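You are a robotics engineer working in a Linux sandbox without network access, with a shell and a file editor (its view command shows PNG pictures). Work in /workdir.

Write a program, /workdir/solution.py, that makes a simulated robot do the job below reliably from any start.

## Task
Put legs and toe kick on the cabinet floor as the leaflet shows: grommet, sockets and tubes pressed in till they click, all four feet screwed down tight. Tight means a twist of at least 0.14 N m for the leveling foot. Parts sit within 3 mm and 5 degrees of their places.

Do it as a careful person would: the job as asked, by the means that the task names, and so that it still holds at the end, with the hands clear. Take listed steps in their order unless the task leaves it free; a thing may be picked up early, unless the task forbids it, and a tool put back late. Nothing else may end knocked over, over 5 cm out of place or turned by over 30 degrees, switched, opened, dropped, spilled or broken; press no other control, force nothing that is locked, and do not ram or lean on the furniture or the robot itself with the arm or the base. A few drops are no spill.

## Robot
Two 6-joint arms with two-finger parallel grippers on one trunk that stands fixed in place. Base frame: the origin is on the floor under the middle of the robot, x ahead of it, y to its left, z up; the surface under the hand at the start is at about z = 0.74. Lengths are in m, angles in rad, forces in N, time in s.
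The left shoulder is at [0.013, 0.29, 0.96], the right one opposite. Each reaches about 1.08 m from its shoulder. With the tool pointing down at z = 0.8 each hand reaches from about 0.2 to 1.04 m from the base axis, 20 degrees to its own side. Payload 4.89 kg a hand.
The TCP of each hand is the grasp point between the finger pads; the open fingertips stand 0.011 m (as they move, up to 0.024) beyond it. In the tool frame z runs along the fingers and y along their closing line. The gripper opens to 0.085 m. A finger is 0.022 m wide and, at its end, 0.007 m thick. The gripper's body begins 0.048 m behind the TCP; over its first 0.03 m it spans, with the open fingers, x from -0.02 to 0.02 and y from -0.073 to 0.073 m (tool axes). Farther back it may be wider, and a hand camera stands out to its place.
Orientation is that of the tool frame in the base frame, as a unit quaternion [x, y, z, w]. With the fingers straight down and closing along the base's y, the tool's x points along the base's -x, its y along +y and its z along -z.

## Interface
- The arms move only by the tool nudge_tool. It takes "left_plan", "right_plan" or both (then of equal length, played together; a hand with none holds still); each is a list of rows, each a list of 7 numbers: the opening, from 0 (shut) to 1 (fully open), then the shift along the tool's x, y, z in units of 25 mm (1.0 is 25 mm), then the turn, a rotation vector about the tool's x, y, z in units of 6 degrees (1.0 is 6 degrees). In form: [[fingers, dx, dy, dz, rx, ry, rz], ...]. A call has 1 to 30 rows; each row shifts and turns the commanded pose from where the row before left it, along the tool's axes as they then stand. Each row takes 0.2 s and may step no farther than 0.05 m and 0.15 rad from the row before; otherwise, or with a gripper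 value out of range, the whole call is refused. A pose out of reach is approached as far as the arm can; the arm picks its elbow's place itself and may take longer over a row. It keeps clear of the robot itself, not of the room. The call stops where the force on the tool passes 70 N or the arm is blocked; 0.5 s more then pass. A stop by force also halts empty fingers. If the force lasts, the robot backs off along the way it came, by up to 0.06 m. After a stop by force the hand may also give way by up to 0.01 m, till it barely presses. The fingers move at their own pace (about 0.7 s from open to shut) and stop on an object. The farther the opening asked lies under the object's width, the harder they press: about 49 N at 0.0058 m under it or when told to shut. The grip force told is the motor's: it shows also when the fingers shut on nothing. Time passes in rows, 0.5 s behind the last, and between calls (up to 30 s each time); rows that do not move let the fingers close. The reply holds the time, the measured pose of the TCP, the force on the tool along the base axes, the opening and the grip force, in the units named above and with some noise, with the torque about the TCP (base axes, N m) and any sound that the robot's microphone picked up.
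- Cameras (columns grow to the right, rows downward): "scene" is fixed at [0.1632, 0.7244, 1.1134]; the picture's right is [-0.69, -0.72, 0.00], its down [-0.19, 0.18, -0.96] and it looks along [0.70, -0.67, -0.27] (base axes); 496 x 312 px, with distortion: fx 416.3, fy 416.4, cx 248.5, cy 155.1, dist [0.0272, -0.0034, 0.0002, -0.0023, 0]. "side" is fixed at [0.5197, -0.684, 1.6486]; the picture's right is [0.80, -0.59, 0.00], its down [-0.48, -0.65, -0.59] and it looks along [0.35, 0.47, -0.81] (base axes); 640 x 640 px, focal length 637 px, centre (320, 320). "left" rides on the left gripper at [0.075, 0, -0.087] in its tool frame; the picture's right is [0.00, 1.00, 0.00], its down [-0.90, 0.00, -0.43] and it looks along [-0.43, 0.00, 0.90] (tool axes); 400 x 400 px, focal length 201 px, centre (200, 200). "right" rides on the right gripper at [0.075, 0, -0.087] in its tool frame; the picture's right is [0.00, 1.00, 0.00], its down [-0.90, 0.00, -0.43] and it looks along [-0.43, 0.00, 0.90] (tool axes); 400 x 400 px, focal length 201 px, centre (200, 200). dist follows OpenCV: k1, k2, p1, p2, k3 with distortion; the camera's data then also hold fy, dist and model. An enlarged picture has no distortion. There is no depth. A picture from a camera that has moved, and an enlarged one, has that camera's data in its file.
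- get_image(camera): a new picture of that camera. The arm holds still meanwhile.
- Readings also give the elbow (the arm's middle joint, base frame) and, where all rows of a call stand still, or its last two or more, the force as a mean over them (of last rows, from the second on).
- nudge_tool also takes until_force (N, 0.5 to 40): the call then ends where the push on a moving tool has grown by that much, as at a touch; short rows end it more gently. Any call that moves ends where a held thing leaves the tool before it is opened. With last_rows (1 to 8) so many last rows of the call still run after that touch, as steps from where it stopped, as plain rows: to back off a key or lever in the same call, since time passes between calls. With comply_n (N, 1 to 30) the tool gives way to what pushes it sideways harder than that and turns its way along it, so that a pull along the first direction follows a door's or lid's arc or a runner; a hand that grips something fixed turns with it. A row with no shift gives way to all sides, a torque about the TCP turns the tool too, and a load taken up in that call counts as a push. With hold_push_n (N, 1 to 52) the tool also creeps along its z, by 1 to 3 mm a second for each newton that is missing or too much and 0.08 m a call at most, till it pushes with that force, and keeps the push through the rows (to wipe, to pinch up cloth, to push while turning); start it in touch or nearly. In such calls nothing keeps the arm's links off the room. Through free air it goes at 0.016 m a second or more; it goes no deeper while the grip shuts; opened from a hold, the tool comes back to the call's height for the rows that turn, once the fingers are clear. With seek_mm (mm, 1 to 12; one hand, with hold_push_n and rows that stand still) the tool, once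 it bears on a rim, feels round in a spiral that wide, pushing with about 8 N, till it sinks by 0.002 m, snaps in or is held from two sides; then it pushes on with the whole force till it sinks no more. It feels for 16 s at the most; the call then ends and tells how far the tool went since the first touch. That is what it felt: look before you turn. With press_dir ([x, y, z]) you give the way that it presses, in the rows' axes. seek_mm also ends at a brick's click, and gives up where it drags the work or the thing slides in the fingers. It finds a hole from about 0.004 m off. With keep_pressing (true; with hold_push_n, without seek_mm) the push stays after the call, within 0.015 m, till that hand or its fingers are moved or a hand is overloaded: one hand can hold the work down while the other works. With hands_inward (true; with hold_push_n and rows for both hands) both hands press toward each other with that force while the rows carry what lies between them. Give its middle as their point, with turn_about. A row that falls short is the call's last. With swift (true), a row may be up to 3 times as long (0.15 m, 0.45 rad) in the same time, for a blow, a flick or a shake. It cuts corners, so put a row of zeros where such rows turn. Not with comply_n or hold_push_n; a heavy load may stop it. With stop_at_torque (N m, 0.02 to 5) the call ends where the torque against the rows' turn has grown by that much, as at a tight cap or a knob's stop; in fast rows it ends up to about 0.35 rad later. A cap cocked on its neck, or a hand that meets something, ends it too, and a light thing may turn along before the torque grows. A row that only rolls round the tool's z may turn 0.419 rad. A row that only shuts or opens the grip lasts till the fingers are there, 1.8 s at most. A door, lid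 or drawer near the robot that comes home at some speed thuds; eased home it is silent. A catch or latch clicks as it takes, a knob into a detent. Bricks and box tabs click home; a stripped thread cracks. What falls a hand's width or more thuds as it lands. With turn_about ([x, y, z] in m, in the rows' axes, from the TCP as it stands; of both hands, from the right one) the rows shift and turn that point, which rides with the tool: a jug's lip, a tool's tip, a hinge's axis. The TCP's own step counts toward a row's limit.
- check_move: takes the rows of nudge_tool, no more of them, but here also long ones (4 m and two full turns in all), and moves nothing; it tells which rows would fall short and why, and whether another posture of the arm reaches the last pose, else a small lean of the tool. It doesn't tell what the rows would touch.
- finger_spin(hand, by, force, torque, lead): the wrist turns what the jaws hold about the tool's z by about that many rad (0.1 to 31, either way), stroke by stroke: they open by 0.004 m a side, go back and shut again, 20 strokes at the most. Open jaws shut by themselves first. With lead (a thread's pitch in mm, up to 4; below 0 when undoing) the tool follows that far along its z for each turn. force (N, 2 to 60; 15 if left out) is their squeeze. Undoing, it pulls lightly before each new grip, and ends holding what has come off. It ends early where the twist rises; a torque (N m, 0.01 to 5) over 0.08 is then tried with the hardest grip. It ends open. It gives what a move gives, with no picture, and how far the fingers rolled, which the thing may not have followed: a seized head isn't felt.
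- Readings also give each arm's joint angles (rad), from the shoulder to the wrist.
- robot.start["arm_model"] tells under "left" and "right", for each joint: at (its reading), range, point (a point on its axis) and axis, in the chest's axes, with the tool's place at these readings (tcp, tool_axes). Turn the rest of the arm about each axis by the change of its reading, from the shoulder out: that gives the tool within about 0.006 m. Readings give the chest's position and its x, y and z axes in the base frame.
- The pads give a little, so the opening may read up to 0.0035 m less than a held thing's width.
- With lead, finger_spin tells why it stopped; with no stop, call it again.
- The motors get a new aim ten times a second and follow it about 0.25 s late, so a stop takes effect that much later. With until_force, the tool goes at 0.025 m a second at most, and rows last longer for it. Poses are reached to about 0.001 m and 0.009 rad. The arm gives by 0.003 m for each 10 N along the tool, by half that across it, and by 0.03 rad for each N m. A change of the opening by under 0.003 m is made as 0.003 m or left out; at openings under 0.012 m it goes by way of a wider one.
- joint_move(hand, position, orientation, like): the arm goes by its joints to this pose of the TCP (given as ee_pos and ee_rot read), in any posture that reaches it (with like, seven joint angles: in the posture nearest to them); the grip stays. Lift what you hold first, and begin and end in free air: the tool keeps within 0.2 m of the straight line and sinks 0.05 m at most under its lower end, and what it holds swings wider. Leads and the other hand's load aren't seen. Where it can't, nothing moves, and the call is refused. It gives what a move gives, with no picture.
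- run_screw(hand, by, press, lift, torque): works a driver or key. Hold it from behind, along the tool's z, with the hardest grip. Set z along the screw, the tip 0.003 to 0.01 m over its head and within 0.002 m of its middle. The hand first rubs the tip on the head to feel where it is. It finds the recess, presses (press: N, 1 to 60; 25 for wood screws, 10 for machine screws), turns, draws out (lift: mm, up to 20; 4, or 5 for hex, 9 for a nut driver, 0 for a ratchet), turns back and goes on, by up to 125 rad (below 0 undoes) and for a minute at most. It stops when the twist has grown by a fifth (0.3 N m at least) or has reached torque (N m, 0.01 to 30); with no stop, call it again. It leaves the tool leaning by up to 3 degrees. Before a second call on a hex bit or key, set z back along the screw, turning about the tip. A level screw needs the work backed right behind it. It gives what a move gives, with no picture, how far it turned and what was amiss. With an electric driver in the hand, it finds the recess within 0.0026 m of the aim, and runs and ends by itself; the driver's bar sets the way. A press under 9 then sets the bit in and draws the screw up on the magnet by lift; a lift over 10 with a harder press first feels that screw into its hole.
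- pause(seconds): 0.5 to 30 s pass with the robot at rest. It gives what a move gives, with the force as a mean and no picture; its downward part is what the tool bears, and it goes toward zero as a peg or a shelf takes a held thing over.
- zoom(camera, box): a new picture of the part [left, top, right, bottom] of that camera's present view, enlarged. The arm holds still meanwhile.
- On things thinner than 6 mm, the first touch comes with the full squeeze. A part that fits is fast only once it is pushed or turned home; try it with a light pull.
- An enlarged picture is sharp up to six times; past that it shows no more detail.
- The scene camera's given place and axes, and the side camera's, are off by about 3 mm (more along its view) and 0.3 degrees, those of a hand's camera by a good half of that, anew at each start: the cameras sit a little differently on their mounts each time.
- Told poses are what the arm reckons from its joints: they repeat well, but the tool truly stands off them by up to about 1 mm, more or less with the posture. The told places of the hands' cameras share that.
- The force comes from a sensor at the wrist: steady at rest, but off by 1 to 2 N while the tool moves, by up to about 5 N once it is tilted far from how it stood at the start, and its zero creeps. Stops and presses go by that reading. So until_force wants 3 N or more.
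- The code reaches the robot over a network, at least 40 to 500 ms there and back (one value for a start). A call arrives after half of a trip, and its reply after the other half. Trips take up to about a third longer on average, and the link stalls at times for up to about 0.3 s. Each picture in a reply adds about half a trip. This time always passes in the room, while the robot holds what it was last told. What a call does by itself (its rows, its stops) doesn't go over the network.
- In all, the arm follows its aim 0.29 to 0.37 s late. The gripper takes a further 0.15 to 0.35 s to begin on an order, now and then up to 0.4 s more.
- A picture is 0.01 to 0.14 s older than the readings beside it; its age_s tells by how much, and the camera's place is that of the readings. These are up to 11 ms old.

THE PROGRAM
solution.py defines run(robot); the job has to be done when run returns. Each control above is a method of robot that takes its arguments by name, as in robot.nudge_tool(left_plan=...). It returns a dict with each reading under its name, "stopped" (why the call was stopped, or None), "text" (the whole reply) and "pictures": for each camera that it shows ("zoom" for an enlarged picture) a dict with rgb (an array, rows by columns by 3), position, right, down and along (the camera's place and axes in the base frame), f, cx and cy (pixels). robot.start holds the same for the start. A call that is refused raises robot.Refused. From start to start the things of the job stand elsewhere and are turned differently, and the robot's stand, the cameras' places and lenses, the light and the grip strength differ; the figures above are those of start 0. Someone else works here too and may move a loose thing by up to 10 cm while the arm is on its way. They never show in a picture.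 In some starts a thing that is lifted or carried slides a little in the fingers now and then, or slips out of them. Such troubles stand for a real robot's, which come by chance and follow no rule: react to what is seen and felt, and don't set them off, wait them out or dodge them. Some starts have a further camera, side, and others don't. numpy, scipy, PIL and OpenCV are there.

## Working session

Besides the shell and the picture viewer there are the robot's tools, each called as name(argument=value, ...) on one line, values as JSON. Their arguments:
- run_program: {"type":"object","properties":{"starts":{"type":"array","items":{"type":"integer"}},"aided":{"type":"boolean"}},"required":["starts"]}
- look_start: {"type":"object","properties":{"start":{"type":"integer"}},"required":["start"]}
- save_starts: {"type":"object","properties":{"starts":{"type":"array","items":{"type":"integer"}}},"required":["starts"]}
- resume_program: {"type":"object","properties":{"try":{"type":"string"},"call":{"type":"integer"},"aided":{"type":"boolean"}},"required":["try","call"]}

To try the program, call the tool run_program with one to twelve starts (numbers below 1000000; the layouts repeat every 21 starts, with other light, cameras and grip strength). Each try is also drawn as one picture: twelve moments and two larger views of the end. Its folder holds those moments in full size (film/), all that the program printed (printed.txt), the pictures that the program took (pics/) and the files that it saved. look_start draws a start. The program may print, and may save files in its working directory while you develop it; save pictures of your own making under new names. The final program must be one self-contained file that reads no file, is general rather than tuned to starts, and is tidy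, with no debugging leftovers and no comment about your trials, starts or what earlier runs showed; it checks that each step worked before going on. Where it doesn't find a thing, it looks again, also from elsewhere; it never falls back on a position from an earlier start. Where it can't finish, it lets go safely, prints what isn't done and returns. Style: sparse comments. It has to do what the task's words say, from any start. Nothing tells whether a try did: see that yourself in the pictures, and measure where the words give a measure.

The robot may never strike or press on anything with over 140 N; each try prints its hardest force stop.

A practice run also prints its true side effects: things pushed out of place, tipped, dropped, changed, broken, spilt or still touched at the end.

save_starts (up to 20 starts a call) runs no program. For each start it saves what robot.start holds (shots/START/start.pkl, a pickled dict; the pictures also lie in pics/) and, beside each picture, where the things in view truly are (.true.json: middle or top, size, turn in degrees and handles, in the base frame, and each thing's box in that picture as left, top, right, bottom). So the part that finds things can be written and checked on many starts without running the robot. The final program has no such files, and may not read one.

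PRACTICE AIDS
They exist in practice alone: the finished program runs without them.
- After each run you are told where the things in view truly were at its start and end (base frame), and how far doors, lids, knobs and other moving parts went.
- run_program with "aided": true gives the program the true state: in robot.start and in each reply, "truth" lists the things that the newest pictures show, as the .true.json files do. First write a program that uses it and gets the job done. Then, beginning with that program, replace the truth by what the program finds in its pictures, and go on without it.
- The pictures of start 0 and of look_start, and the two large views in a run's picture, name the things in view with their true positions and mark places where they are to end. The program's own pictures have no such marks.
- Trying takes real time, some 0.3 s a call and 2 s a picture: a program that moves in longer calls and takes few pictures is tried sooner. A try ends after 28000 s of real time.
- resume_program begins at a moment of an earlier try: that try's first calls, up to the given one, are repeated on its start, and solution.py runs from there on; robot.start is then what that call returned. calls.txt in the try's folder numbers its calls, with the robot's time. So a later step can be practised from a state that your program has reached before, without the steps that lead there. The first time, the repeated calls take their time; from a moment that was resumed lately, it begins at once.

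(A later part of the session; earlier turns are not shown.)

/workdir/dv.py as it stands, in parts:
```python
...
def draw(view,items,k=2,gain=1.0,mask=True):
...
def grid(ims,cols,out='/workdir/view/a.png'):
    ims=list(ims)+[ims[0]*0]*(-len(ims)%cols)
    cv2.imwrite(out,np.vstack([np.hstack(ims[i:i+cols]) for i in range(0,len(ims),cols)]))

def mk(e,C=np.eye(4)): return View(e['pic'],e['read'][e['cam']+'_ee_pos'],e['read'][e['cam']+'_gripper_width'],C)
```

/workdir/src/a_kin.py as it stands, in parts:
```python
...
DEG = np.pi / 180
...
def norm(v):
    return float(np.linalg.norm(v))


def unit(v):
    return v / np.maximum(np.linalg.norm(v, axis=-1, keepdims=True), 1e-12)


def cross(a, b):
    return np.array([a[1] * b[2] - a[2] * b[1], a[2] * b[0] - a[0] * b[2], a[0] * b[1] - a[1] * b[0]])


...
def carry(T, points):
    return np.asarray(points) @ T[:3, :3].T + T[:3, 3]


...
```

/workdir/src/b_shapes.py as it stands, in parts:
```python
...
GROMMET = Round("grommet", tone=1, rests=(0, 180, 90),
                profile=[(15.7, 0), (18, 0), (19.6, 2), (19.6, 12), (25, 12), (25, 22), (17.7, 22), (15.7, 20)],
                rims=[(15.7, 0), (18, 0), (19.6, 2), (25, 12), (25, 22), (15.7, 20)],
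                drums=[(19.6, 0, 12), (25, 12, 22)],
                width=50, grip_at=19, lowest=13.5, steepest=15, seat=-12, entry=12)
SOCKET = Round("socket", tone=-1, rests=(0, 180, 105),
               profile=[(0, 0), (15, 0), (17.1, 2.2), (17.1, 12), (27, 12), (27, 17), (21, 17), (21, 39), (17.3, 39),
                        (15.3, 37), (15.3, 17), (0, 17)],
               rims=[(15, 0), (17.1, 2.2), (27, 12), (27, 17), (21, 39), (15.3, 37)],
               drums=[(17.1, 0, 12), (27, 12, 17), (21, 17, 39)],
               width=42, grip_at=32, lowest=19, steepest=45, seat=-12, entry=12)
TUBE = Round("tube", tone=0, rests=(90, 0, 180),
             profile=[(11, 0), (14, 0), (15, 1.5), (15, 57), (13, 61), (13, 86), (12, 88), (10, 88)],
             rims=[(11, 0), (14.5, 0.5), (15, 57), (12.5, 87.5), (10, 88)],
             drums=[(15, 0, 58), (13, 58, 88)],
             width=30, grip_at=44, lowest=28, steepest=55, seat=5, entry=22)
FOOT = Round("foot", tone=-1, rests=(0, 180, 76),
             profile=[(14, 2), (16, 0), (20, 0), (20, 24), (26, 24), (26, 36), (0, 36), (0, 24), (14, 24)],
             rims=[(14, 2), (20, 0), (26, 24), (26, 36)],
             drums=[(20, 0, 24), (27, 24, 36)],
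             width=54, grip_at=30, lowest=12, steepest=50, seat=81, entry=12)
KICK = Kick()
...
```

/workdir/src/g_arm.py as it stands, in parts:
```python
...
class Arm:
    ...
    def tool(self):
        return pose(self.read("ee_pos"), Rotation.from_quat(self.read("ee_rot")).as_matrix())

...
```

```bash
cd /workdir && sed -n '/#344\]   PRESS/,$p' runs/010_start0/trace.txt | cut -c1-200 | head -60; for s in 3 9; do echo ==== $s; grep -n "tube" runs/010_start$s/trace.txt | tail -3 | cut -c1-200; tail -42 runs/010_start$s/trace.txt | head -24| cut -c1-260; done
```

```text
[ 573.1 #344]   PRESS 
[ 574.5 #345]     . r 3 o=0  [0.755, -0.1676, 0.8167] F [-0.9, -1.3, 15.5] M [-0.03, 0.71, 0.11] w 0.0293 48.7  
[ 575.9 #346]     . r 3 o=0  [0.7549, -0.1676, 0.816] F [-1.8, -1.9, 24.4] M [-0.02, 0.67, 0.12] w 0.0293 48.9  
[ 577.3 #347]     . r 3 o=0  [0.7547, -0.1676, 0.8155] F [-3.0, -2.1, 34.5] M [-0.03, 0.44, 0.14] w 0.0293 48.9  
[ 578.7 #348]     . r 3 o=0  [0.7559, -0.168, 0.8143] F [1.5, -1.3, 42.7] M [0.14, 0.25, -0.04] w 0.0293 48.9 HEARD snap 
[ 580.5 #349]     . r 5 o=0  [0.7563, -0.1679, 0.8146] F [2.4, -0.4, 8.1] M [0.16, 0.1, -0.11] w 0.0293 48.9  
[ 581.5 #350]     . r 1 o=0  [0.7564, -0.1678, 0.8147] F [4.7, -2.3, 4.6] M [0.12, 0.1, -0.13] w 0.0293 48.8  
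[ 583.0 #351]   . r 1 o=50  [0.756, -0.1674, 0.8141] F [2.8, -1.1, 2.9] M [0.03, 0.57, 0.2] w 0.0495 0.2  
[ 585.4 #352]   . r 8 o=50  [0.6793, -0.1812, 0.8647] F [3.5, -0.7, 2.8] M [0.02, 0.62, 0.14] w 0.0495 0.0  
[ 585.4 #352] = insert clicked=True
[ 585.4 #352] PLAN 
[ 585.4 #352] = plan left toe kick at [0.805 0.196 0.812] cost 0.1 lean 0>0 open 0.036 to [ 0.7309 -0.0498  0.7582] final=True
[ 585.4 #352] PICK_UP 
[ 588.9 #353]   . r 13 o=50  [0.5792, -0.4994, 1.0313] F [1.5, -0.2, -0.3] M [0.03, 0.25, 0.0] w 0.0495 0.0  
[ 593.1 #354]   . l 14 o=85  [0.8061, 0.1965, 0.8689] F [0.3, 0.2, 0.4] M [-0.03, 0.08, 0.01] w 0.0853 0.1  
[ 593.1 #354]   CONFIRM 
[ 594.3 #356]     LOOK 44
[ 594.3 #356]   = confirm ok [0.8042 0.1957 0.812 ] TRUE d=[ 0.6 -0.7 -0.5] yaw=0.0 tilt=0
[ 596.7 #357]   . l 3 o=36  [0.8048, 0.1961, 0.8688] F [0.2, 0.2, 0.0] M [-0.05, 0.06, -0.01] w 0.036 0.0  
[ 599.5 #358]   . l 10 o=36 {'until_force': 7} [0.8051, 0.1962, 0.8188] F [0.3, -0.1, 0.5] M [0.01, 0.07, 0.03] w 0.036 0.1  
[ 601.1 #359]   . l 1 o=0  [0.8051, 0.1961, 0.8189] F [0.5, -0.3, 0.3] M [0.04, 0.0, 0.05] w 0.016 49.7  
[ 604.2 #361]   . l 6 o=0  [0.8048, 0.1961, 0.8686] F [0.6, -0.3, 0.0] M [0.05, 0.09, -0.01] w 0.0 38.1  stopped in row 6 (left hand): the held thing left the tool; the commanded pose is now the measu
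[ 604.2 #361]   !! Lost the toe kick slipped out of the fingers
[ 604.2 #361] Traceback (most recent call last):
  File "solution.py", line 1387, in run
    try: _run(Spy(robot))
         ~~~~^^^^^^^^^^^^
  File "solution.py", line 1315, in run
    Job(robot).work()
    ~~~~~~~~~~~~~~~^^
  File "solution.py", line 1308, in work
    self.fit_part(*self.to_do[0])
    ~~~~~~~~~~~~~^^^^^^^^^^^^^^^^
  File "solution.py", line 1294, in fit_part
    if not self.pick_up(move):
           ~~~~~~~~~~~~^^^^^^
  File "solution.py", line 1350, in g
    try: r = f(self, *a, **k)
             ~^^^^^^^^^^^^^^^
  File "solution.py", line 1183, in pick_up
    arm.straight(shifted(pick, Z * HOVER), 0.01)
    ~~~~~~~~~~~~^^^^^^^^^^^^^^^^^^^^^^^^^^^^^^^^
  File "solution.py", line 976, in straight
    self.glide(between(self.aim, goal, step))
    ~~~~~~~~~~^^^^^^^^^^^^^^^^^^^^^^^^^^^^^^^
  File "solution.py", line 969, in glide
    if not self.follow(path):
           ~~~~~~~~~~~^^^^^^
  File "solution.py", line 962, in follow
    self.check_load()
    ~~~~~~~~~~~~~~~^^
  File "solution.py", line 949, in check_load
    raise Lost(f"the {self.load.shape.name} slipped out of the fingers")
<run_path>.Lost: the toe kick slipped out of the fingers

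==== 3
52:      tube [ 0.7709 -0.4513  0.755 ] axis [-0.99 -0.12  0.  ] n=2 
212:[ 298.9 #165] = plan right tube at [ 0.625 -0.085  0.755] cost 1.8 lean 54>36 open 0.05 to [0.9503 0.0645 0.7632] final=True
219:[ 305.2 #168] = plan right tube at [ 0.772 -0.451  0.755] cost 2.2 lean 45>45 open 0.05 to [0.9503 0.0645 0.7632] final=True
[ 354.1 #199]   = lower_in False off [ 0.9  1.8 28.4]
[ 355.2 #200]   . r 2 o=0  [0.9506, 0.0643, 0.8572] F [0.2, 0.8, 0.9] M [-0.17, 0.07, -0.06] w 0.0299 40.7  
[ 356.2 #201]   . r 1 o=0  [0.9506, 0.0643, 0.8572] F [0.3, 0.7, 0.8] M [-0.16, 0.07, -0.03] w 0.0299 41.3  
[ 356.2 #201]   CHECK_HOLD 
[ 357.4 #203]     LOOK 32
[ 357.4 #203]   = check_hold close [-0.  -0.   0.8] 0.2deg 0.70 moved [  0.4  -0.  -15.3] -12.7deg 0.80 TRUE d=[ 14.1  25.3 -11.4] yaw=-120.0 tilt=16
[ 357.4 #203]   LOWER_IN put [0.9598 0.0766 0.806 ]
[ 359.8 #204]     . r 2 o=0  [0.9489, 0.0789, 0.8516] F [1.0, 0.8, 1.5] M [-0.24, 0.13, 0.05] w 0.0299 40.6  stopped in row 2 (right hand): the arm was blocked (forearm on something outside); the commanded pose is now t
[ 359.8 #204]     !! Trouble the right arm was stopped: stopped in row 2 (right hand): the arm was blocked (forearm on something outside); the commanded pose is now the measured one
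[ 359.8 #204]   !! Trouble the right arm was stopped: stopped in row 2 (right hand): the arm was blocked (forearm on something outside); the commanded pose is now the measured one
[ 359.8 #204] Traceback (most recent call last):
  File "solution.py", line 1387, in run
    try: _run(Spy(robot))
         ~~~~^^^^^^^^^^^^
  File "solution.py", line 1315, in run
    Job(robot).work()
    ~~~~~~~~~~~~~~~^^
  File "solution.py", line 1308, in work
    self.fit_part(*self.to_do[0])
    ~~~~~~~~~~~~~^^^^^^^^^^^^^^^^
  File "solution.py", line 1299, in fit_part
    self.insert(move)
    ~~~~~~~~~~~^^^^^^
  File "solution.py", line 1350, in g
==== 9
230:[ 313.3 #180] = plan left tube at [ 0.679 -0.286  0.755] cost 1.9 lean 45>45 open 0.05 to [0.9    0.1643 0.7629] final=True
237:[ 321.3 #183] = plan right tube at [ 0.811 -0.389  0.755] cost 2.1 lean 45>45 open 0.05 to [0.9    0.1643 0.7629] final=True
245:[ 333.6 #187] = plan right tube at [ 1.047 -0.43   0.755] cost 2.2 lean 45>45 open 0.05 to [0.9    0.1643 0.7629] final=True
[ 376.2 #218]   = lower_in False off [ 0.2 -0.  26.8]
[ 377.4 #219]   . r 3 o=0  [0.9005, 0.1646, 0.8588] F [0.9, -0.7, -1.7] M [0.15, 0.01, 0.16] w 0.0299 40.1  
[ 378.7 #220]   . r 3 o=0  [0.9004, 0.1647, 0.8588] F [0.5, -0.6, -1.7] M [0.15, 0.0, 0.12] w 0.0299 40.1  
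[ 378.7 #220]   CHECK_HOLD 
[ 379.8 #222]     LOOK 35
[ 379.8 #222]   = check_hold close [ 0.2 -0.   0.7] 0.8deg 0.81 moved [  2.2  -0.  -16.4] -11.5deg 0.91 TRUE d=[ 14.2  25.9 -12.4] yaw=-120.0 tilt=17
[ 379.8 #222]   LOWER_IN put [0.9095 0.1764 0.8052]
[ 381.2 #223]     . r 2 o=0  [0.9089, 0.1748, 0.8495] F [1.8, -0.2, -1.2] M [0.05, 0.08, 0.25] w 0.0299 39.8  stopped in row 2 (right hand): the arm was blocked; the commanded pose is now the measured one
[ 381.2 #223]     !! Trouble the right arm was stopped: stopped in row 2 (right hand): the arm was blocked; the commanded pose is now the measured one
[ 381.2 #223]   !! Trouble the right arm was stopped: stopped in row 2 (right hand): the arm was blocked; the commanded pose is now the measured one
[ 381.2 #223] Traceback (most recent call last):
  File "solution.py", line 1387, in run
    try: _run(Spy(robot))
         ~~~~^^^^^^^^^^^^
  File "solution.py", line 1315, in run
    Job(robot).work()
    ~~~~~~~~~~~~~~~^^
  File "solution.py", line 1308, in work
    self.fit_part(*self.to_do[0])
    ~~~~~~~~~~~~~^^^^^^^^^^^^^^^^
  File "solution.py", line 1299, in fit_part
    self.insert(move)
    ~~~~~~~~~~~^^^^^^
  File "solution.py", line 1350, in g
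```

```bash
cd /workdir && sed -n '210,262p' runs/010_start3/trace.txt | cut -c1-220; echo; sed -n '228,280p' runs/010_start9/trace.txt | grep -v '\. [lr] '| cut -c1-220; echo; grep -n -A22 "PLAN" runs/010_start2/trace.txt | tail -45 | cut -c1-220 | head -30
```

```text
[ 298.9 #165] = insert clicked=True
[ 298.9 #165] PLAN 
[ 298.9 #165] = plan right tube at [ 0.625 -0.085  0.755] cost 1.8 lean 54>36 open 0.05 to [0.9503 0.0645 0.7632] final=True
[ 298.9 #165] PICK_UP 
[ 304.1 #166]   . r 16 o=85  [0.6277, -0.0021, 0.8152] F [0.5, -1.4, 1.5] M [0.26, 0.01, -0.05] w 0.0852 0.1  
[ 304.1 #166]   CONFIRM 
[ 305.2 #168]     LOOK 28
[ 305.2 #168]   = confirm REPLAN [ 0.625  -0.0854  0.755 ] TRUE d=[ 223.  -299.6    0. ] yaw=39.0 tilt=90
[ 305.2 #168] PLAN 
[ 305.2 #168] = plan right tube at [ 0.772 -0.451  0.755] cost 2.2 lean 45>45 open 0.05 to [0.9503 0.0645 0.7632] final=True
[ 305.2 #168] PICK_UP 
[ 312.4 #169]   . r 26 o=85  [0.7103, -0.4601, 0.8167] F [0.4, 0.2, 1.7] M [-0.04, 0.2, -0.01] w 0.0852 0.1  
[ 312.4 #169]   CONFIRM 
[ 313.6 #171]     LOOK 29
[ 313.6 #171]   = confirm ok [ 0.7716 -0.4502  0.755 ] TRUE d=[ 0.4 -0.8  0. ] yaw=-172.0 tilt=90
[ 316.1 #172]   . r 3 o=50  [0.7103, -0.4586, 0.8164] F [0.0, 0.4, 1.7] M [-0.06, 0.14, -0.05] w 0.05 0.1  
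[ 319.8 #173]   . r 15 o=50 {'until_force': 7} [0.7599, -0.4517, 0.7673] F [-0.2, 0.2, 1.6] M [-0.04, 0.13, -0.03] w 0.05 0.1  
[ 321.4 #174]   . r 1 o=0  [0.7599, -0.4517, 0.7674] F [-0.3, 0.4, 1.9] M [-0.05, 0.14, -0.04] w 0.0299 41.0  
[ 324.5 #176]   . r 6 o=0  [0.7596, -0.4519, 0.8171] F [0.1, 0.5, 0.7] M [-0.06, 0.1, -0.07] w 0.0299 40.0  
[ 324.5 #176] INSERT 
[ 330.8 #177]   . r 27 o=0  [0.9441, 0.0539, 0.8676] F [0.1, -0.1, 0.8] M [-0.05, 0.03, 0.0] w 0.0299 40.8  
[ 330.8 #177]   CHECK_HOLD 
[ 332.0 #179]     LOOK 30
[ 332.0 #179]   = check_hold close [ 0.5  0.  -0.5] -0.7deg 0.71 moved [-1.3  0.  -6.9] -7.5deg 1.22 TRUE d=[ 2.8  5.6 -3.3] yaw=-120.0 tilt=0
[ 332.0 #179]   LOWER_IN put [0.9466 0.0582 0.8145]
[ 333.4 #180]     . r 2 o=0  [0.9463, 0.058, 0.8422] F [0.3, 0.2, 1.3] M [-0.14, 0.09, 0.03] w 0.0299 40.8  
[ 334.4 #181]     . r 1 o=0  [0.947, 0.0589, 0.8413] F [0.0, 0.1, 0.8] M [-0.1, 0.04, -0.01] w 0.0299 40.9  
[ 335.6 #182]     . r 7 o=0 {'until_force': 5} [0.9469, 0.0588, 0.8393] F [0.5, 0.1, 2.2] M [-0.11, 0.08, 0.01] w 0.0299 40.9  stopped in row 3 (right hand): the force on the tool changed by as much as was asked; the com
[ 336.6 #183]     . r 1 o=0  [0.9469, 0.0588, 0.8393] F [0.3, 0.2, 1.6] M [-0.11, 0.07, 0.01] w 0.0299 41.0  
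[ 337.9 #184]     . r 7 o=0 {'until_force': 7} [0.9469, 0.0586, 0.8393] F [0.4, 0.3, 2.1] M [-0.1, 0.06, 0.02] w 0.0299 41.2  stopped in row 3 (right hand): the force on the tool changed by as much as was asked; the comm
[ 338.8 #185]     . r 1 o=0  [0.9469, 0.0585, 0.8393] F [0.4, 0.2, 1.6] M [-0.1, 0.08, 0.03] w 0.0299 41.2  
[ 340.1 #186]     . r 7 o=0 {'until_force': 9} [0.9467, 0.0583, 0.8392] F [-0.3, -0.2, 2.4] M [-0.11, 0.05, -0.04] w 0.0299 40.9  stopped in row 3 (right hand): the force on the tool changed by as much as was asked; the 
[ 341.1 #187]     . r 1 o=0  [0.9466, 0.0583, 0.8388] F [0.0, 0.2, 2.0] M [-0.17, 0.07, -0.02] w 0.0299 40.6  
[ 341.1 #187]   = lower_in False off [-0.   0.1 24.3]
[ 342.4 #188]   . r 3 o=0  [0.9468, 0.0585, 0.8607] F [0.2, 0.5, 0.6] M [-0.11, 0.06, -0.01] w 0.0299 40.8  
[ 343.8 #189]   . r 3 o=0  [0.9465, 0.0585, 0.8615] F [0.3, 0.8, 0.4] M [-0.1, 0.04, -0.03] w 0.0299 41.2  
[ 343.8 #189]   CHECK_HOLD 
[ 345.0 #191]     LOOK 31
[ 345.0 #191]   = check_hold close [-0.2 -0.   0.8] 0.3deg 0.83 moved [-1.7  0.  -8.6] -8.9deg 1.05 TRUE d=[ 7.8 12.  -7. ] yaw=-119.0 tilt=7
[ 345.0 #191]   LOWER_IN put [0.9503 0.0646 0.8106]
[ 346.4 #192]     . r 2 o=0  [0.9508, 0.0638, 0.8385] F [-0.7, -0.9, 4.3] M [-0.27, 0.13, -0.03] w 0.0299 41.2  
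[ 347.4 #193]     . r 1 o=0  [0.9508, 0.0642, 0.8385] F [0.1, -1.5, 4.7] M [-0.26, 0.08, -0.04] w 0.0299 40.5  
[ 348.6 #194]     . r 7 o=0 {'until_force': 5} [0.9509, 0.0646, 0.8385] F [-0.2, -0.1, 3.7] M [-0.19, 0.12, -0.01] w 0.0299 41.0  stopped in row 3 (right hand): the force on the tool changed by as much as was asked; the 
[ 349.6 #195]     . r 1 o=0  [0.9502, 0.0652, 0.8389] F [0.6, -0.1, 2.9] M [-0.21, 0.11, 0.0] w 0.0299 40.4  
[ 350.8 #196]     . r 7 o=0 {'until_force': 7} [0.9499, 0.0651, 0.8388] F [0.3, 0.6, 3.2] M [-0.15, 0.09, 0.0] w 0.0299 41.0  stopped in row 3 (right hand): the force on the tool changed by as much as was asked; the comm
[ 351.8 #197]     . r 1 o=0  [0.9505, 0.0657, 0.8389] F [0.2, -0.1, 2.3] M [-0.19, 0.1, 0.0] w 0.0299 40.7  
[ 353.1 #198]     . r 8 o=0 {'until_force': 9} [0.9507, 0.0661, 0.8386] F [0.4, 0.6, 2.8] M [-0.16, 0.09, -0.03] w 0.0299 41.5  stopped in row 3 (right hand): the force on the tool changed by as much as was asked; the co
[ 354.1 #199]     . r 1 o=0  [0.9512, 0.0664, 0.839] F [0.7, 0.1, 2.2] M [-0.16, 0.07, -0.01] w 0.0299 40.8  
[ 354.1 #199]   = lower_in False off [ 0.9  1.8 28.4]
[ 355.2 #200]   . r 2 o=0  [0.9506, 0.0643, 0.8572] F [0.2, 0.8, 0.9] M [-0.17, 0.07, -0.06] w 0.0299 40.7  
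[ 356.2 #201]   . r 1 o=0  [0.9506, 0.0643, 0.8572] F [0.3, 0.7, 0.8] M [-0.16, 0.07, -0.03] w 0.0299 41.3  
[ 356.2 #201]   CHECK_HOLD 
[ 357.4 #203]     LOOK 32

[ 313.3 #180]   = confirm REPLAN [ 0.5828 -0.4506  0.755 ] TRUE d=[ 97.2 165.6   0. ] yaw=154.0 tilt=90
[ 313.3 #180] PLAN 
[ 313.3 #180] = plan left tube at [ 0.679 -0.286  0.755] cost 1.9 lean 45>45 open 0.05 to [0.9    0.1643 0.7629] final=True
[ 313.3 #180] PICK_UP 
[ 320.2 #181]   CONFIRM 
[ 321.3 #183]     LOOK 30
[ 321.3 #183]   = confirm REPLAN [ 0.6789 -0.286   0.755 ] TRUE d=[1.1 1.  0. ] yaw=154.0 tilt=90
[ 321.3 #183] PLAN 
[ 321.3 #183] = plan right tube at [ 0.811 -0.389  0.755] cost 2.1 lean 45>45 open 0.05 to [0.9    0.1643 0.7629] final=True
[ 321.3 #183] PICK_UP 
[ 332.5 #185]   CONFIRM 
[ 333.6 #187]     LOOK 31
[ 333.6 #187]   = confirm REPLAN [ 0.8126 -0.3895  0.755 ] TRUE d=[-1.6  1.5  0. ] yaw=175.0 tilt=90
[ 333.6 #187] PLAN 
[ 333.6 #187] = plan right tube at [ 1.047 -0.43   0.755] cost 2.2 lean 45>45 open 0.05 to [0.9    0.1643 0.7629] final=True
[ 333.6 #187] PICK_UP 
[ 336.8 #188]   CONFIRM 
[ 337.9 #190]     LOOK 32
[ 337.9 #190]   = confirm ok [ 1.0467 -0.4306  0.755 ] TRUE d=[1.3 0.6 0. ] yaw=156.0 tilt=90
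[ 348.1 #195] INSERT 
[ 354.9 #196]   CHECK_HOLD 
[ 356.0 #198]     LOOK 33
[ 356.0 #198]   = check_hold close [-0.7 -0.  -0.1] -0.4deg 0.65 moved [-2.6  0.  -6.9] -7.6deg 1.21 TRUE d=[ 3.3  6.8 -3. ] yaw=-120.0 tilt=0
[ 356.0 #198]   LOWER_IN put [0.8967 0.1586 0.8151]
[ 364.3 #206]   = lower_in False off [ 0.1 -0.7 24.3]
[ 366.9 #208]   CHECK_HOLD 
[ 367.9 #210]     LOOK 34
[ 367.9 #210]   = check_hold close [-0.4  0.   0.8] -0.2deg 0.82 moved [-2.1  0.  -7.6] -9.0deg 1.04 TRUE d=[ 6.5 13.5 -5.4] yaw=-120.0 tilt=8
[ 367.9 #210]   LOWER_IN put [0.9    0.1642 0.8122]

299-[ 410.0 #233]   . r 1 o=0  [0.7241, -0.2404, 0.7652] F [0.7, -2.4, -0.7] M [0.26, 0.11, -0.12] w 0.03 43.0  
300-[ 413.2 #235]   . r 6 o=0  [0.7236, -0.2404, 0.8152] F [0.9, -2.3, -1.1] M [0.25, 0.11, -0.12] w 0.03 42.8  
301-[ 413.2 #235] INSERT 
302-[ 418.9 #236]   . r 24 o=0  [0.9406, -0.1176, 0.8679] F [1.2, -1.8, 0.6] M [0.2, 0.2, 0.19] w 0.03 42.7  
303-[ 418.9 #236]   CHECK_HOLD 
304-[ 420.1 #238]     LOOK 34
305-[ 420.1 #238]   = check_hold close [0.8 0.  0.8] 0.7deg 1.12 moved [0.1 0.  3.6] 1.4deg 1.18 TRUE d=[-2.7 -0.5  0.2] yaw=-170.0 tilt=0
306-[ 420.1 #238]   LOWER_IN put [ 0.9372 -0.1175  0.8242]
307-[ 421.5 #239]     . r 1 o=0  [0.9376, -0.118, 0.8511] F [2.0, -1.3, 0.8] M [0.15, 0.3, 0.16] w 0.03 42.5  
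308-[ 422.5 #240]     . r 1 o=0  [0.9372, -0.1169, 0.8511] F [2.0, -2.1, 0.2] M [0.24, 0.25, 0.23] w 0.03 42.8  
309-[ 424.8 #241]     . r 7 o=0 {'until_force': 5} [0.9372, -0.1173, 0.8257] F [2.1, -1.6, 1.7] M [0.17, 0.27, 0.19] w 0.03 42.9  stopped in row 7 (right hand): the force on the tool changed by as much as was asked; the 
310-[ 424.8 #241]   = lower_in True off [0.  0.2 1.5]
311-[ 424.8 #241]   PRESS 
312-[ 426.2 #242]     . r 3 o=0  [0.9371, -0.1173, 0.8255] F [1.3, -2.5, 8.8] M [0.22, 0.32, 0.23] w 0.03 43.4  
--
323:[ 439.6 #251] PLAN 
324-[ 439.6 #251] = plan right tube at [ 0.77  -0.476  0.755] cost 1.9 lean 54>36 open 0.05 to [0.8198 0.1148 0.7635] final=True
325-[ 439.6 #251] PICK_UP 
326-[ 446.3 #252]   . r 25 o=85  [0.7238, -0.5456, 0.8145] F [2.3, -2.9, 0.9] M [0.18, 0.23, 0.43] w 0.0852 0.1  
327-[ 446.3 #252]   CONFIRM 
328-[ 447.5 #254]     LOOK 35
329:[ 447.5 #254]   = confirm REPLAN [ 0.7704 -0.4758  0.755 ] TRUE d=[ 21.6 -49.2   0. ] yaw=-8.0 tilt=90
330:[ 447.5 #254] PLAN 
331-[ 447.5 #254] = plan right tube at [ 0.942 -0.417  0.755] cost 3.4 lean 0>0 open 0.05 to [ 0.738  -0.2781  0.755 ] final=False
332-[ 447.5 #254] PICK_UP 
333-[ 454.6 #255]   . r 16 o=85  [0.9406, -0.4169, 0.8155] F [-0.2, -0.7, 0.4] M [0.1, -0.02, 0.0] w 0.0852 0.1  
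334-[ 454.6 #255]   CONFIRM 
335-[ 455.9 #257]     LOOK 36
336-[ 455.9 #257]   = confirm ok [ 0.942  -0.4173  0.755 ] TRUE d=[-0.   0.3  0. ] yaw=-32.0 tilt=90
337-[ 457.9 #258]   . r 3 o=50  [0.9406, -0.4172, 0.8155] F [-0.4, -1.0, -0.1] M [0.13, -0.06, 0.0] w 0.0504 0.0  
```

```bash
cd /workdir && cat >> dv.py <<'EOF'

def load(run):
    d=pickle.load(open(f'/workdir/runs/{run}/log.pkl','rb'))
    for e in d['log']:
        if e['pic']['rgb'].ndim<3: e['pic']['rgb']=cv2.imdecode(e['pic']['rgb'],1)
    return d['log']
SH={s.name:s for s in (GROMMET,SOCKET,TUBE,FOOT,KICK)}
EOF
cat > t6.py <<'EOF'
from dv import *
import sys
ims=[]
for a in sys.argv[1:]:
    run,i=a.split(':'); e=load(run)[int(i)]; v=mk(e,e['C'])
    items=[(SH[e['load']],v.tool@e['hold'])] if e['load'] else [(SH[n],T) for n,T,f in e['things']]
    ims.append(draw(v,items,2,0.8)[150:750,100:700] if e['load'] else cv2.resize(draw(v,items,2,0.8),(600,600),interpolation=cv2.INTER_AREA))
grid(ims,min(3,len(ims)))
EOF
grep -n "LOOK" runs/010_start0/trace.txt | sed -n '28,45p' | tr '\n' ' '; python3 t6.py 010_start3:30 010_start9:33 010_start0:33 010_start2:34 010_start0:29 010_start0:43
```

```text
196:[ 281.3 #156]     LOOK 27 217:[ 303.6 #169]     LOOK 28 226:[ 322.3 #177]     LOOK 29 251:[ 350.9 #194]     LOOK 30 260:[ 369.5 #202]     LOOK 31 283:[ 394.6 #217]     LOOK 32 292:[ 412.6 #225]     LOOK 33 307:[ 425.6 #237]     LOOK 34 322:[ 438.8 #249]     LOOK 35 337:[ 452.0 #261]     LOOK 36 352:[ 465.4 #273]     LOOK 37 367:[ 478.7 #285]     LOOK 38 382:[ 493.8 #297]     LOOK 39 407:[ 522.7 #314]     LOOK 40 416:[ 536.9 #322]     LOOK 41 427:[ 547.4 #329]     LOOK 42 436:[ 563.8 #337]     LOOK 43 463:[ 594.3 #356]     LOOK 44 
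```

View /workdir/view/a.png

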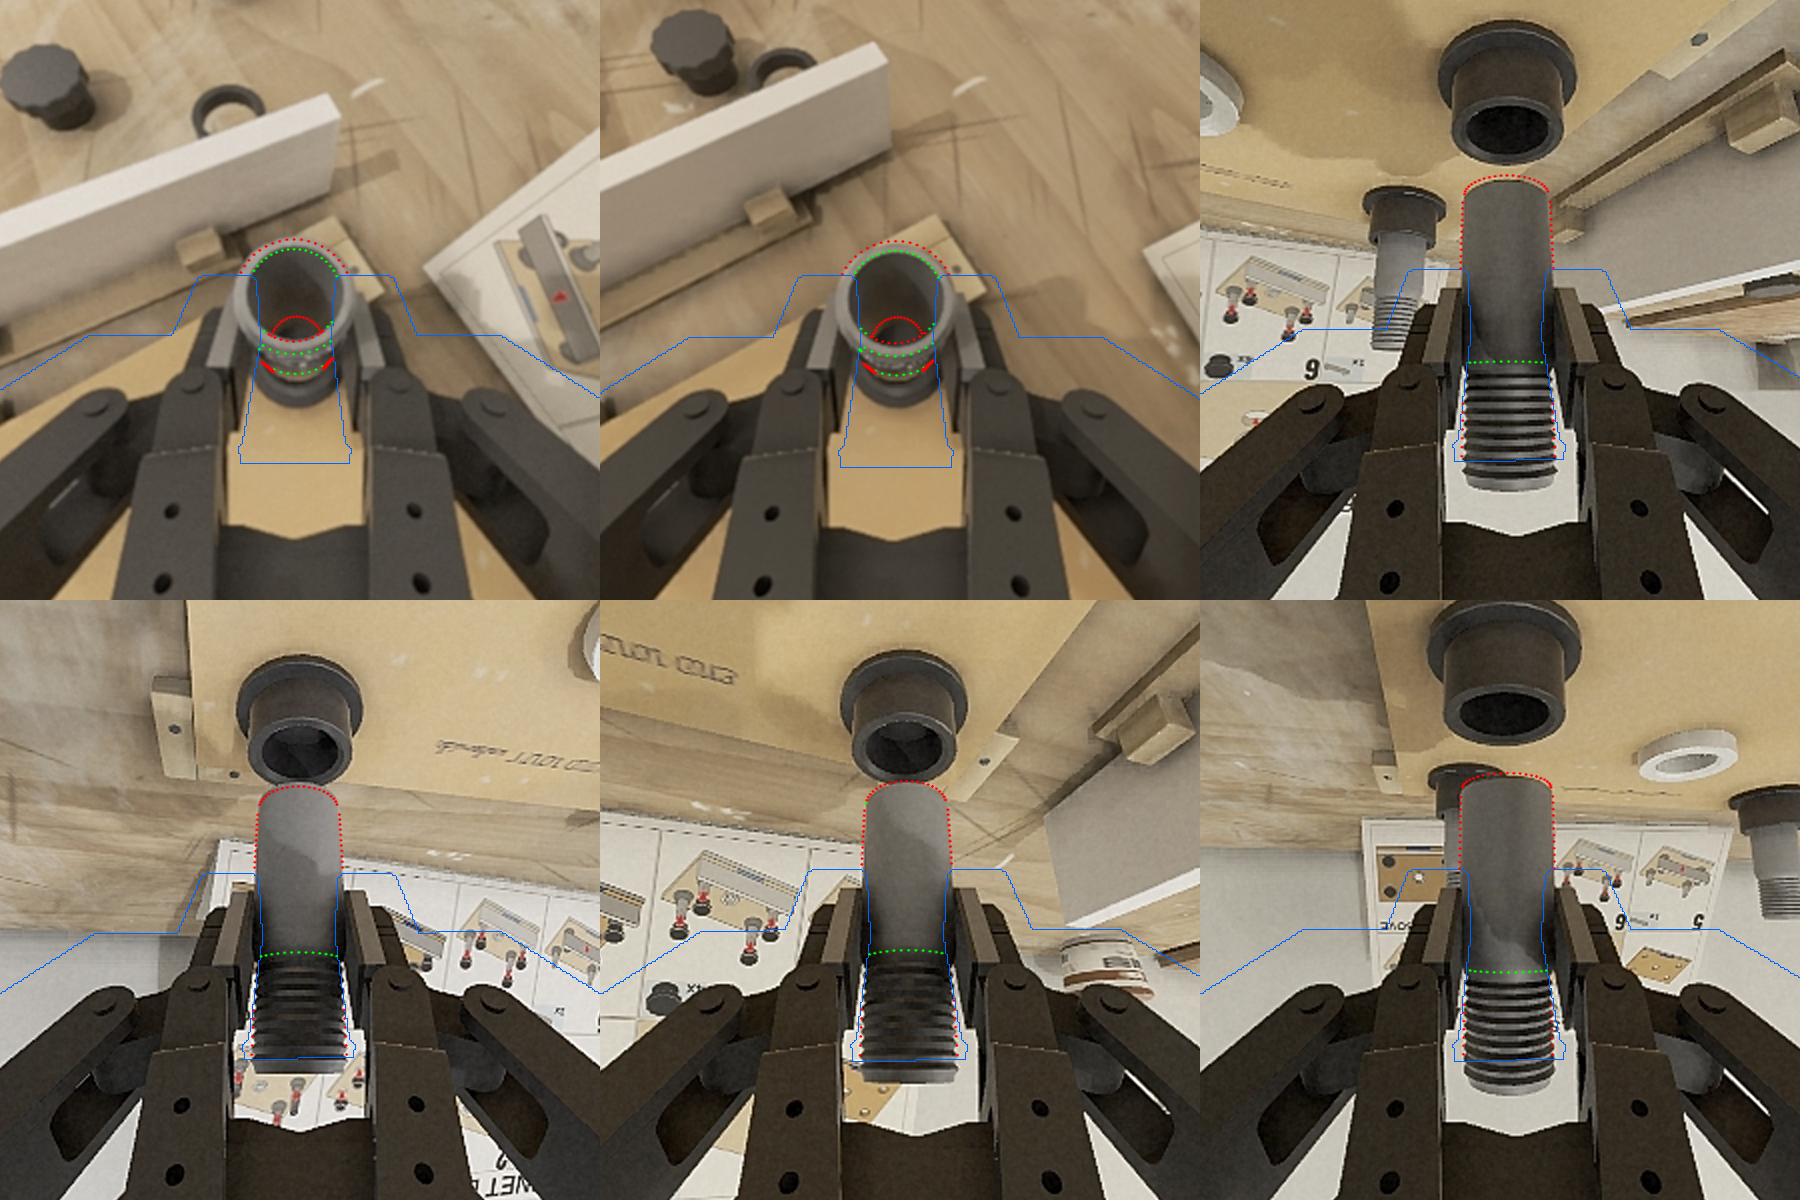

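```bash
cd /workdir && sed -n '337,420p' runs/010_start2/trace.txt | grep -v "^ " | cut -c1-250 | head -50; ls runs/010_start2 runs/010_start2/film | head -40; grep -h "check_hold close" runs/010_start{2,3,9}/trace.txt | cut -c14-200
```

```text
[ 457.9 #258]   . r 3 o=50  [0.9406, -0.4172, 0.8155] F [-0.4, -1.0, -0.1] M [0.13, -0.06, 0.0] w 0.0504 0.0  
[ 460.7 #259]   . r 10 o=50 {'until_force': 7} [0.9408, -0.4176, 0.7659] F [-0.5, -1.4, 1.1] M [0.2, -0.08, 0.01] w 0.0504 0.0  
[ 462.8 #260]   . r 1 o=0  [0.9408, -0.4176, 0.7661] F [-0.9, -1.0, 1.7] M [0.15, -0.08, 0.01] w 0.0295 42.8  
[ 466.0 #262]   . r 6 o=0  [0.9409, -0.4176, 0.8155] F [-0.1, -1.4, 0.1] M [0.21, -0.02, -0.01] w 0.0295 42.9  
[ 466.0 #262] PUT_DOWN 
[ 468.8 #263]   . r 16 o=0  [0.8354, -0.2898, 0.8198] F [-0.1, -0.9, 0.1] M [0.13, -0.01, 0.01] w 0.0 32.8  stopped in row 11 (right hand): the held thing left the tool; the commanded pose is now the measured one
[ 468.8 #263]   !! Lost the tube slipped out of the fingers
[ 468.8 #263] Traceback (most recent call last):
<run_path>.Lost: the tube slipped out of the fingers

runs/010_start2:
calls.txt
film
film.png
log.pkl
pics
printed.txt
solution.py
trace.txt

runs/010_start2/film:
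00_0s.png
01_25s.png
02_47s.png
03_70s.png
04_109s.png
05_143s.png
06_169s.png
07_213s.png
08_265s.png
09_329s.png
10_386s.png
11_469s.png
  = check_hold close [ 0.6  0.  -0.6] 0.6deg 1.18 moved [ 0.6  0.  -0.7] 0.6deg 1.18 TRUE d=[-1.2 -0.8 -0.2] yaw=101.0 tilt=0
  = check_hold close [ 0.2 -0.   0.8] -0.4deg 1.30 moved [-0.2  0.   1.4] -0.6deg 1.31 TRUE d=[ 0.1 -0.4 -1.7] yaw=101.0 tilt=0
   = check_hold close [ 0.1 -0.   0.8] 0.6deg 0.70 moved [-2.4 -0.   3.7] -0.7deg 0.78 TRUE d=[-1.8  0.1  1.9] yaw=42.0 tilt=0
   = check_hold close [-0.8 -0.  -0.8] -0.2deg 0.94 moved [-2.1  0.   0.7] -1.1deg 1.02 TRUE d=[-2.1 -0.5  1. ] yaw=172.0 tilt=1
   = check_hold close [-0.8 -0.   0.1] -0.5deg 1.03 moved [-1.3 -0.   0.6] -0.9deg 1.04 TRUE d=[-0.3 -0.8 -0.2] yaw=36.0 tilt=0
   = check_hold close [-0.7  0.   0.8] -0.7deg 0.94 moved [-1.1 -0.   1.3] -0.9deg 0.94 TRUE d=[-0.7 -0.2 -0.6] yaw=179.0 tilt=0
   = check_hold close [-0.2 -0.   0.8] 0.5deg 1.11 moved [-1.  -0.  -1.2] 5.9deg 1.23 TRUE d=[ 0.8  0.1 -2.7] yaw=-150.0 tilt=5
   = check_hold close [-0.1  0.   0.1] 0.3deg 1.17 moved [ 1.2 -0.  -1.3] -1.0deg 1.18 TRUE d=[ 1.   0.4 -2.5] yaw=-150.0 tilt=1
   = check_hold close [0.8 0.  0.8] 0.7deg 1.12 moved [0.1 0.  3.6] 1.4deg 1.18 TRUE d=[-2.7 -0.5  0.2] yaw=-170.0 tilt=0
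  = check_hold close [-0.5  0.   0.1] -0.5deg 1.32 moved [-0.5  0.   0. ] -0.4deg 1.31 TRUE d=[0.6 1.  0.6] yaw=63.0 tilt=0
  = check_hold close [-0.8 -0.   0.5] 0.8deg 0.75 moved [-1.1  0.   1.1] 0.9deg 0.74 TRUE d=[-0.1  0.3  0.6] yaw=-79.0 tilt=0
   = check_hold close [-0.5 -0.   0.8] 0.8deg 0.92 moved [-1.4  0.   2.2] -0.7deg 0.96 TRUE d=[-0.4  0.2  0.1] yaw=52.0 tilt=0
   = check_hold close [ 0.4 -0.   0.8] 0.3deg 0.74 moved [-1.5 -0.   2.5] -1.2deg 0.78 TRUE d=[ 0.2  0.5 -0.8] yaw=-101.0 tilt=0
   = check_hold close [-0.6 -0.   0.8] -0.8deg 0.81 moved [-1.3 -0.   1.5] -1.6deg 0.80 TRUE d=[0.6 0.3 0.6] yaw=48.0 tilt=0
   = check_hold close [ 0.5  0.  -0.5] -0.7deg 0.71 moved [-1.3  0.  -6.9] -7.5deg 1.22 TRUE d=[ 2.8  5.6 -3.3] yaw=-120.0 tilt=0
   = check_hold close [-0.2 -0.   0.8] 0.3deg 0.83 moved [-1.7  0.  -8.6] -8.9deg 1.05 TRUE d=[ 7.8 12.  -7. ] yaw=-119.0 tilt=7
   = check_hold close [-0.  -0.   0.8] 0.2deg 0.70 moved [  0.4  -0.  -15.3] -12.7deg 0.80 TRUE d=[ 14.1  25.3 -11.4] yaw=-120.0 tilt=16
  = check_hold close [-0.3  0.   0.8] -0.4deg 1.32 moved [-0.9 -0.   1.7] -0.7deg 1.32 TRUE d=[ 0.2  1.2 -0.4] yaw=-98.0 tilt=0
  = check_hold close [-0.8 -0.   0.5] 0.6deg 0.73 moved [-1.3  0.   1.2] 0.5deg 0.74 TRUE d=[-0.2  0.4  0.2] yaw=50.0 tilt=1
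   = check_hold close [ 0.8 -0.   0.8] -0.3deg 0.67 moved [-1.2 -0.   3.8] -0.5deg 0.80 TRUE d=[-1.4  0.4  2.2] yaw=149.0 tilt=0
   = check_hold close [-0.5  0.   0. ] -0.8deg 0.81 moved [-0.5  0.   0.1] -0.8deg 0.81 TRUE d=[-0.3  0.6  1.1] yaw=49.0 tilt=0
   = check_hold close [-0.5 -0.   0.8] -0.7deg 0.74 moved [-1.5  0.   1.9] -1.2deg 0.76 TRUE d=[0.6 0.2 0.2] yaw=-93.0 tilt=0
   = check_hold close [-0.7 -0.  -0.1] -0.4deg 0.65 moved [-2.6  0.  -6.9] -7.6deg 1.21 TRUE d=[ 3.3  6.8 -3. ] yaw=-120.0 tilt=0
   = check_hold close [-0.4  0.   0.8] -0.2deg 0.82 moved [-2.1  0.  -7.6] -9.0deg 1.04 TRUE d=[ 6.5 13.5 -5.4] yaw=-120.0 tilt=8
   = check_hold close [ 0.2 -0.   0.7] 0.8deg 0.81 moved [  2.2  -0.  -16.4] -11.5deg 0.91 TRUE d=[ 14.2  25.9 -12.4] yaw=-120.0 tilt=17
```

```bash
cd /workdir && cat > t7.py <<'EOF'
from dv import *
import sys
NAMES = {'pipe grommet': GROMMET, 'leg socket': SOCKET, 'leg tube': TUBE, 'leveling foot': FOOT, 'toe kick board': KICK}
for run in sys.argv[1:]:
    prev=None
    for i,e in enumerate(load(run)):
        if e['load'] and not prev:
            v=mk(e,e['C']); sh=SH[e['load']]; T=v.tool@e['hold']; c=carry(T,[0,0.026,0.0375] if sh is KICK else sh.middle)
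            t=min([t for t in e['truth'] if NAMES.get(t['name']) is sh],key=lambda t:norm(np.array(t['centre'])-c))
            d=np.array(t['centre'])-c; h=unit(cross(v.tool[:3,1],Z))
            print(run,i,e['load'],'along',round(d@h*1e3,1),'y',round(d@v.tool[:3,1]*1e3,1),'z',round(d[2]*1e3,1),'tilt',t['tilt'],'exp',round(np.arccos(np.clip(T[2,2],-1,1))/DEG,1))
        prev=e['load']
print(t)
EOF
python3 t7.py 010_start0 010_start2 010_start3 010_start9; cat runs/010_start2/printed.txt | head; tail -5 runs/010_start2/calls.txt | cut -c1-200
```

```text
010_start0 19 grommet along -0.1 y 0.1 z 0.0 tilt 0 exp 0.1
010_start0 21 socket along 0.2 y -0.2 z -1.0 tilt 0 exp 0.2
010_start0 23 socket along 0.2 y -0.4 z -0.1 tilt 0 exp 0.3
010_start0 25 socket along 0.7 y -1.0 z 0.2 tilt 0 exp 0.2
010_start0 27 socket along 1.8 y -0.0 z -0.7 tilt 1 exp 0.3
010_start0 29 tube along 1.1 y 0.1 z 0.1 tilt 0 exp 0.2
010_start0 31 tube along 0.3 y -0.3 z -0.0 tilt 0 exp 0.2
010_start0 33 tube along 1.5 y -0.3 z 0.3 tilt 0 exp 0.2
010_start0 41 tube along 0.2 y -0.2 z 1.1 tilt 90 exp 90.3
010_start0 43 tube along 0.4 y -0.3 z 0.7 tilt 0 exp 0.1
010_start2 19 grommet along -1.4 y -0.4 z -0.2 tilt 0 exp 0.4
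010_start2 21 grommet along 0.2 y -0.3 z -1.7 tilt 0 exp 0.3
010_start2 23 socket along 1.2 y -0.2 z -1.3 tilt 0 exp 0.3
010_start2 25 socket along 0.0 y -0.2 z 0.7 tilt 1 exp 0.1
010_start2 27 socket along -0.7 y -0.5 z -0.2 tilt 0 exp 0.2
010_start2 29 socket along -0.7 y -0.1 z -0.6 tilt 0 exp 0.2
010_start2 31 tube along 0.3 y -0.3 z -1.2 tilt 5 exp 0.1
010_start2 34 tube along -0.7 y -0.1 z -2.7 tilt 0 exp 0.3
010_start3 19 grommet along 0.9 y 0.7 z 0.6 tilt 0 exp 0.2
010_start3 21 socket along -0.1 y 0.2 z 0.6 tilt 0 exp 0.1
010_start3 23 socket along -0.3 y 0.3 z 0.1 tilt 0 exp 0.1
010_start3 25 socket along 0.3 y 0.4 z -0.8 tilt 0 exp 0.3
010_start3 27 socket along 0.7 y 0.1 z 0.6 tilt 0 exp 0.1
010_start3 30 tube along -0.4 y -0.4 z 0.7 tilt 0 exp 0.3
010_start9 20 grommet along 0.6 y 1.0 z -0.4 tilt 0 exp 0.3
010_start9 22 socket along -0.3 y 0.4 z 0.2 tilt 1 exp 0.3
010_start9 24 socket along 0.5 y 0.7 z -1.3 tilt 0 exp 0.2
010_start9 26 socket along -0.4 y 0.5 z 1.1 tilt 0 exp 0.0
010_start9 28 socket along 0.6 y 0.0 z 0.2 tilt 0 exp 0.2
010_start9 33 tube along -0.9 y -0.6 z 0.1 tilt 0 exp 0.1
{'name': 'leg tube', 'centre': [0.9, 0.165, 0.854], 'size': [0.03, 0.03, 0.088], 'yaw': -120.0, 'tilt': 0, 'foot_top_z': [0.81, 0.898]}
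CRASH Lost('the tube slipped out of the fingers')
left to do 7
259 460.7 s nudge_tool
260 462.8 s nudge_tool
261 464.0 s pause
262 466.0 s nudge_tool
263 468.8 s nudge_tool
```

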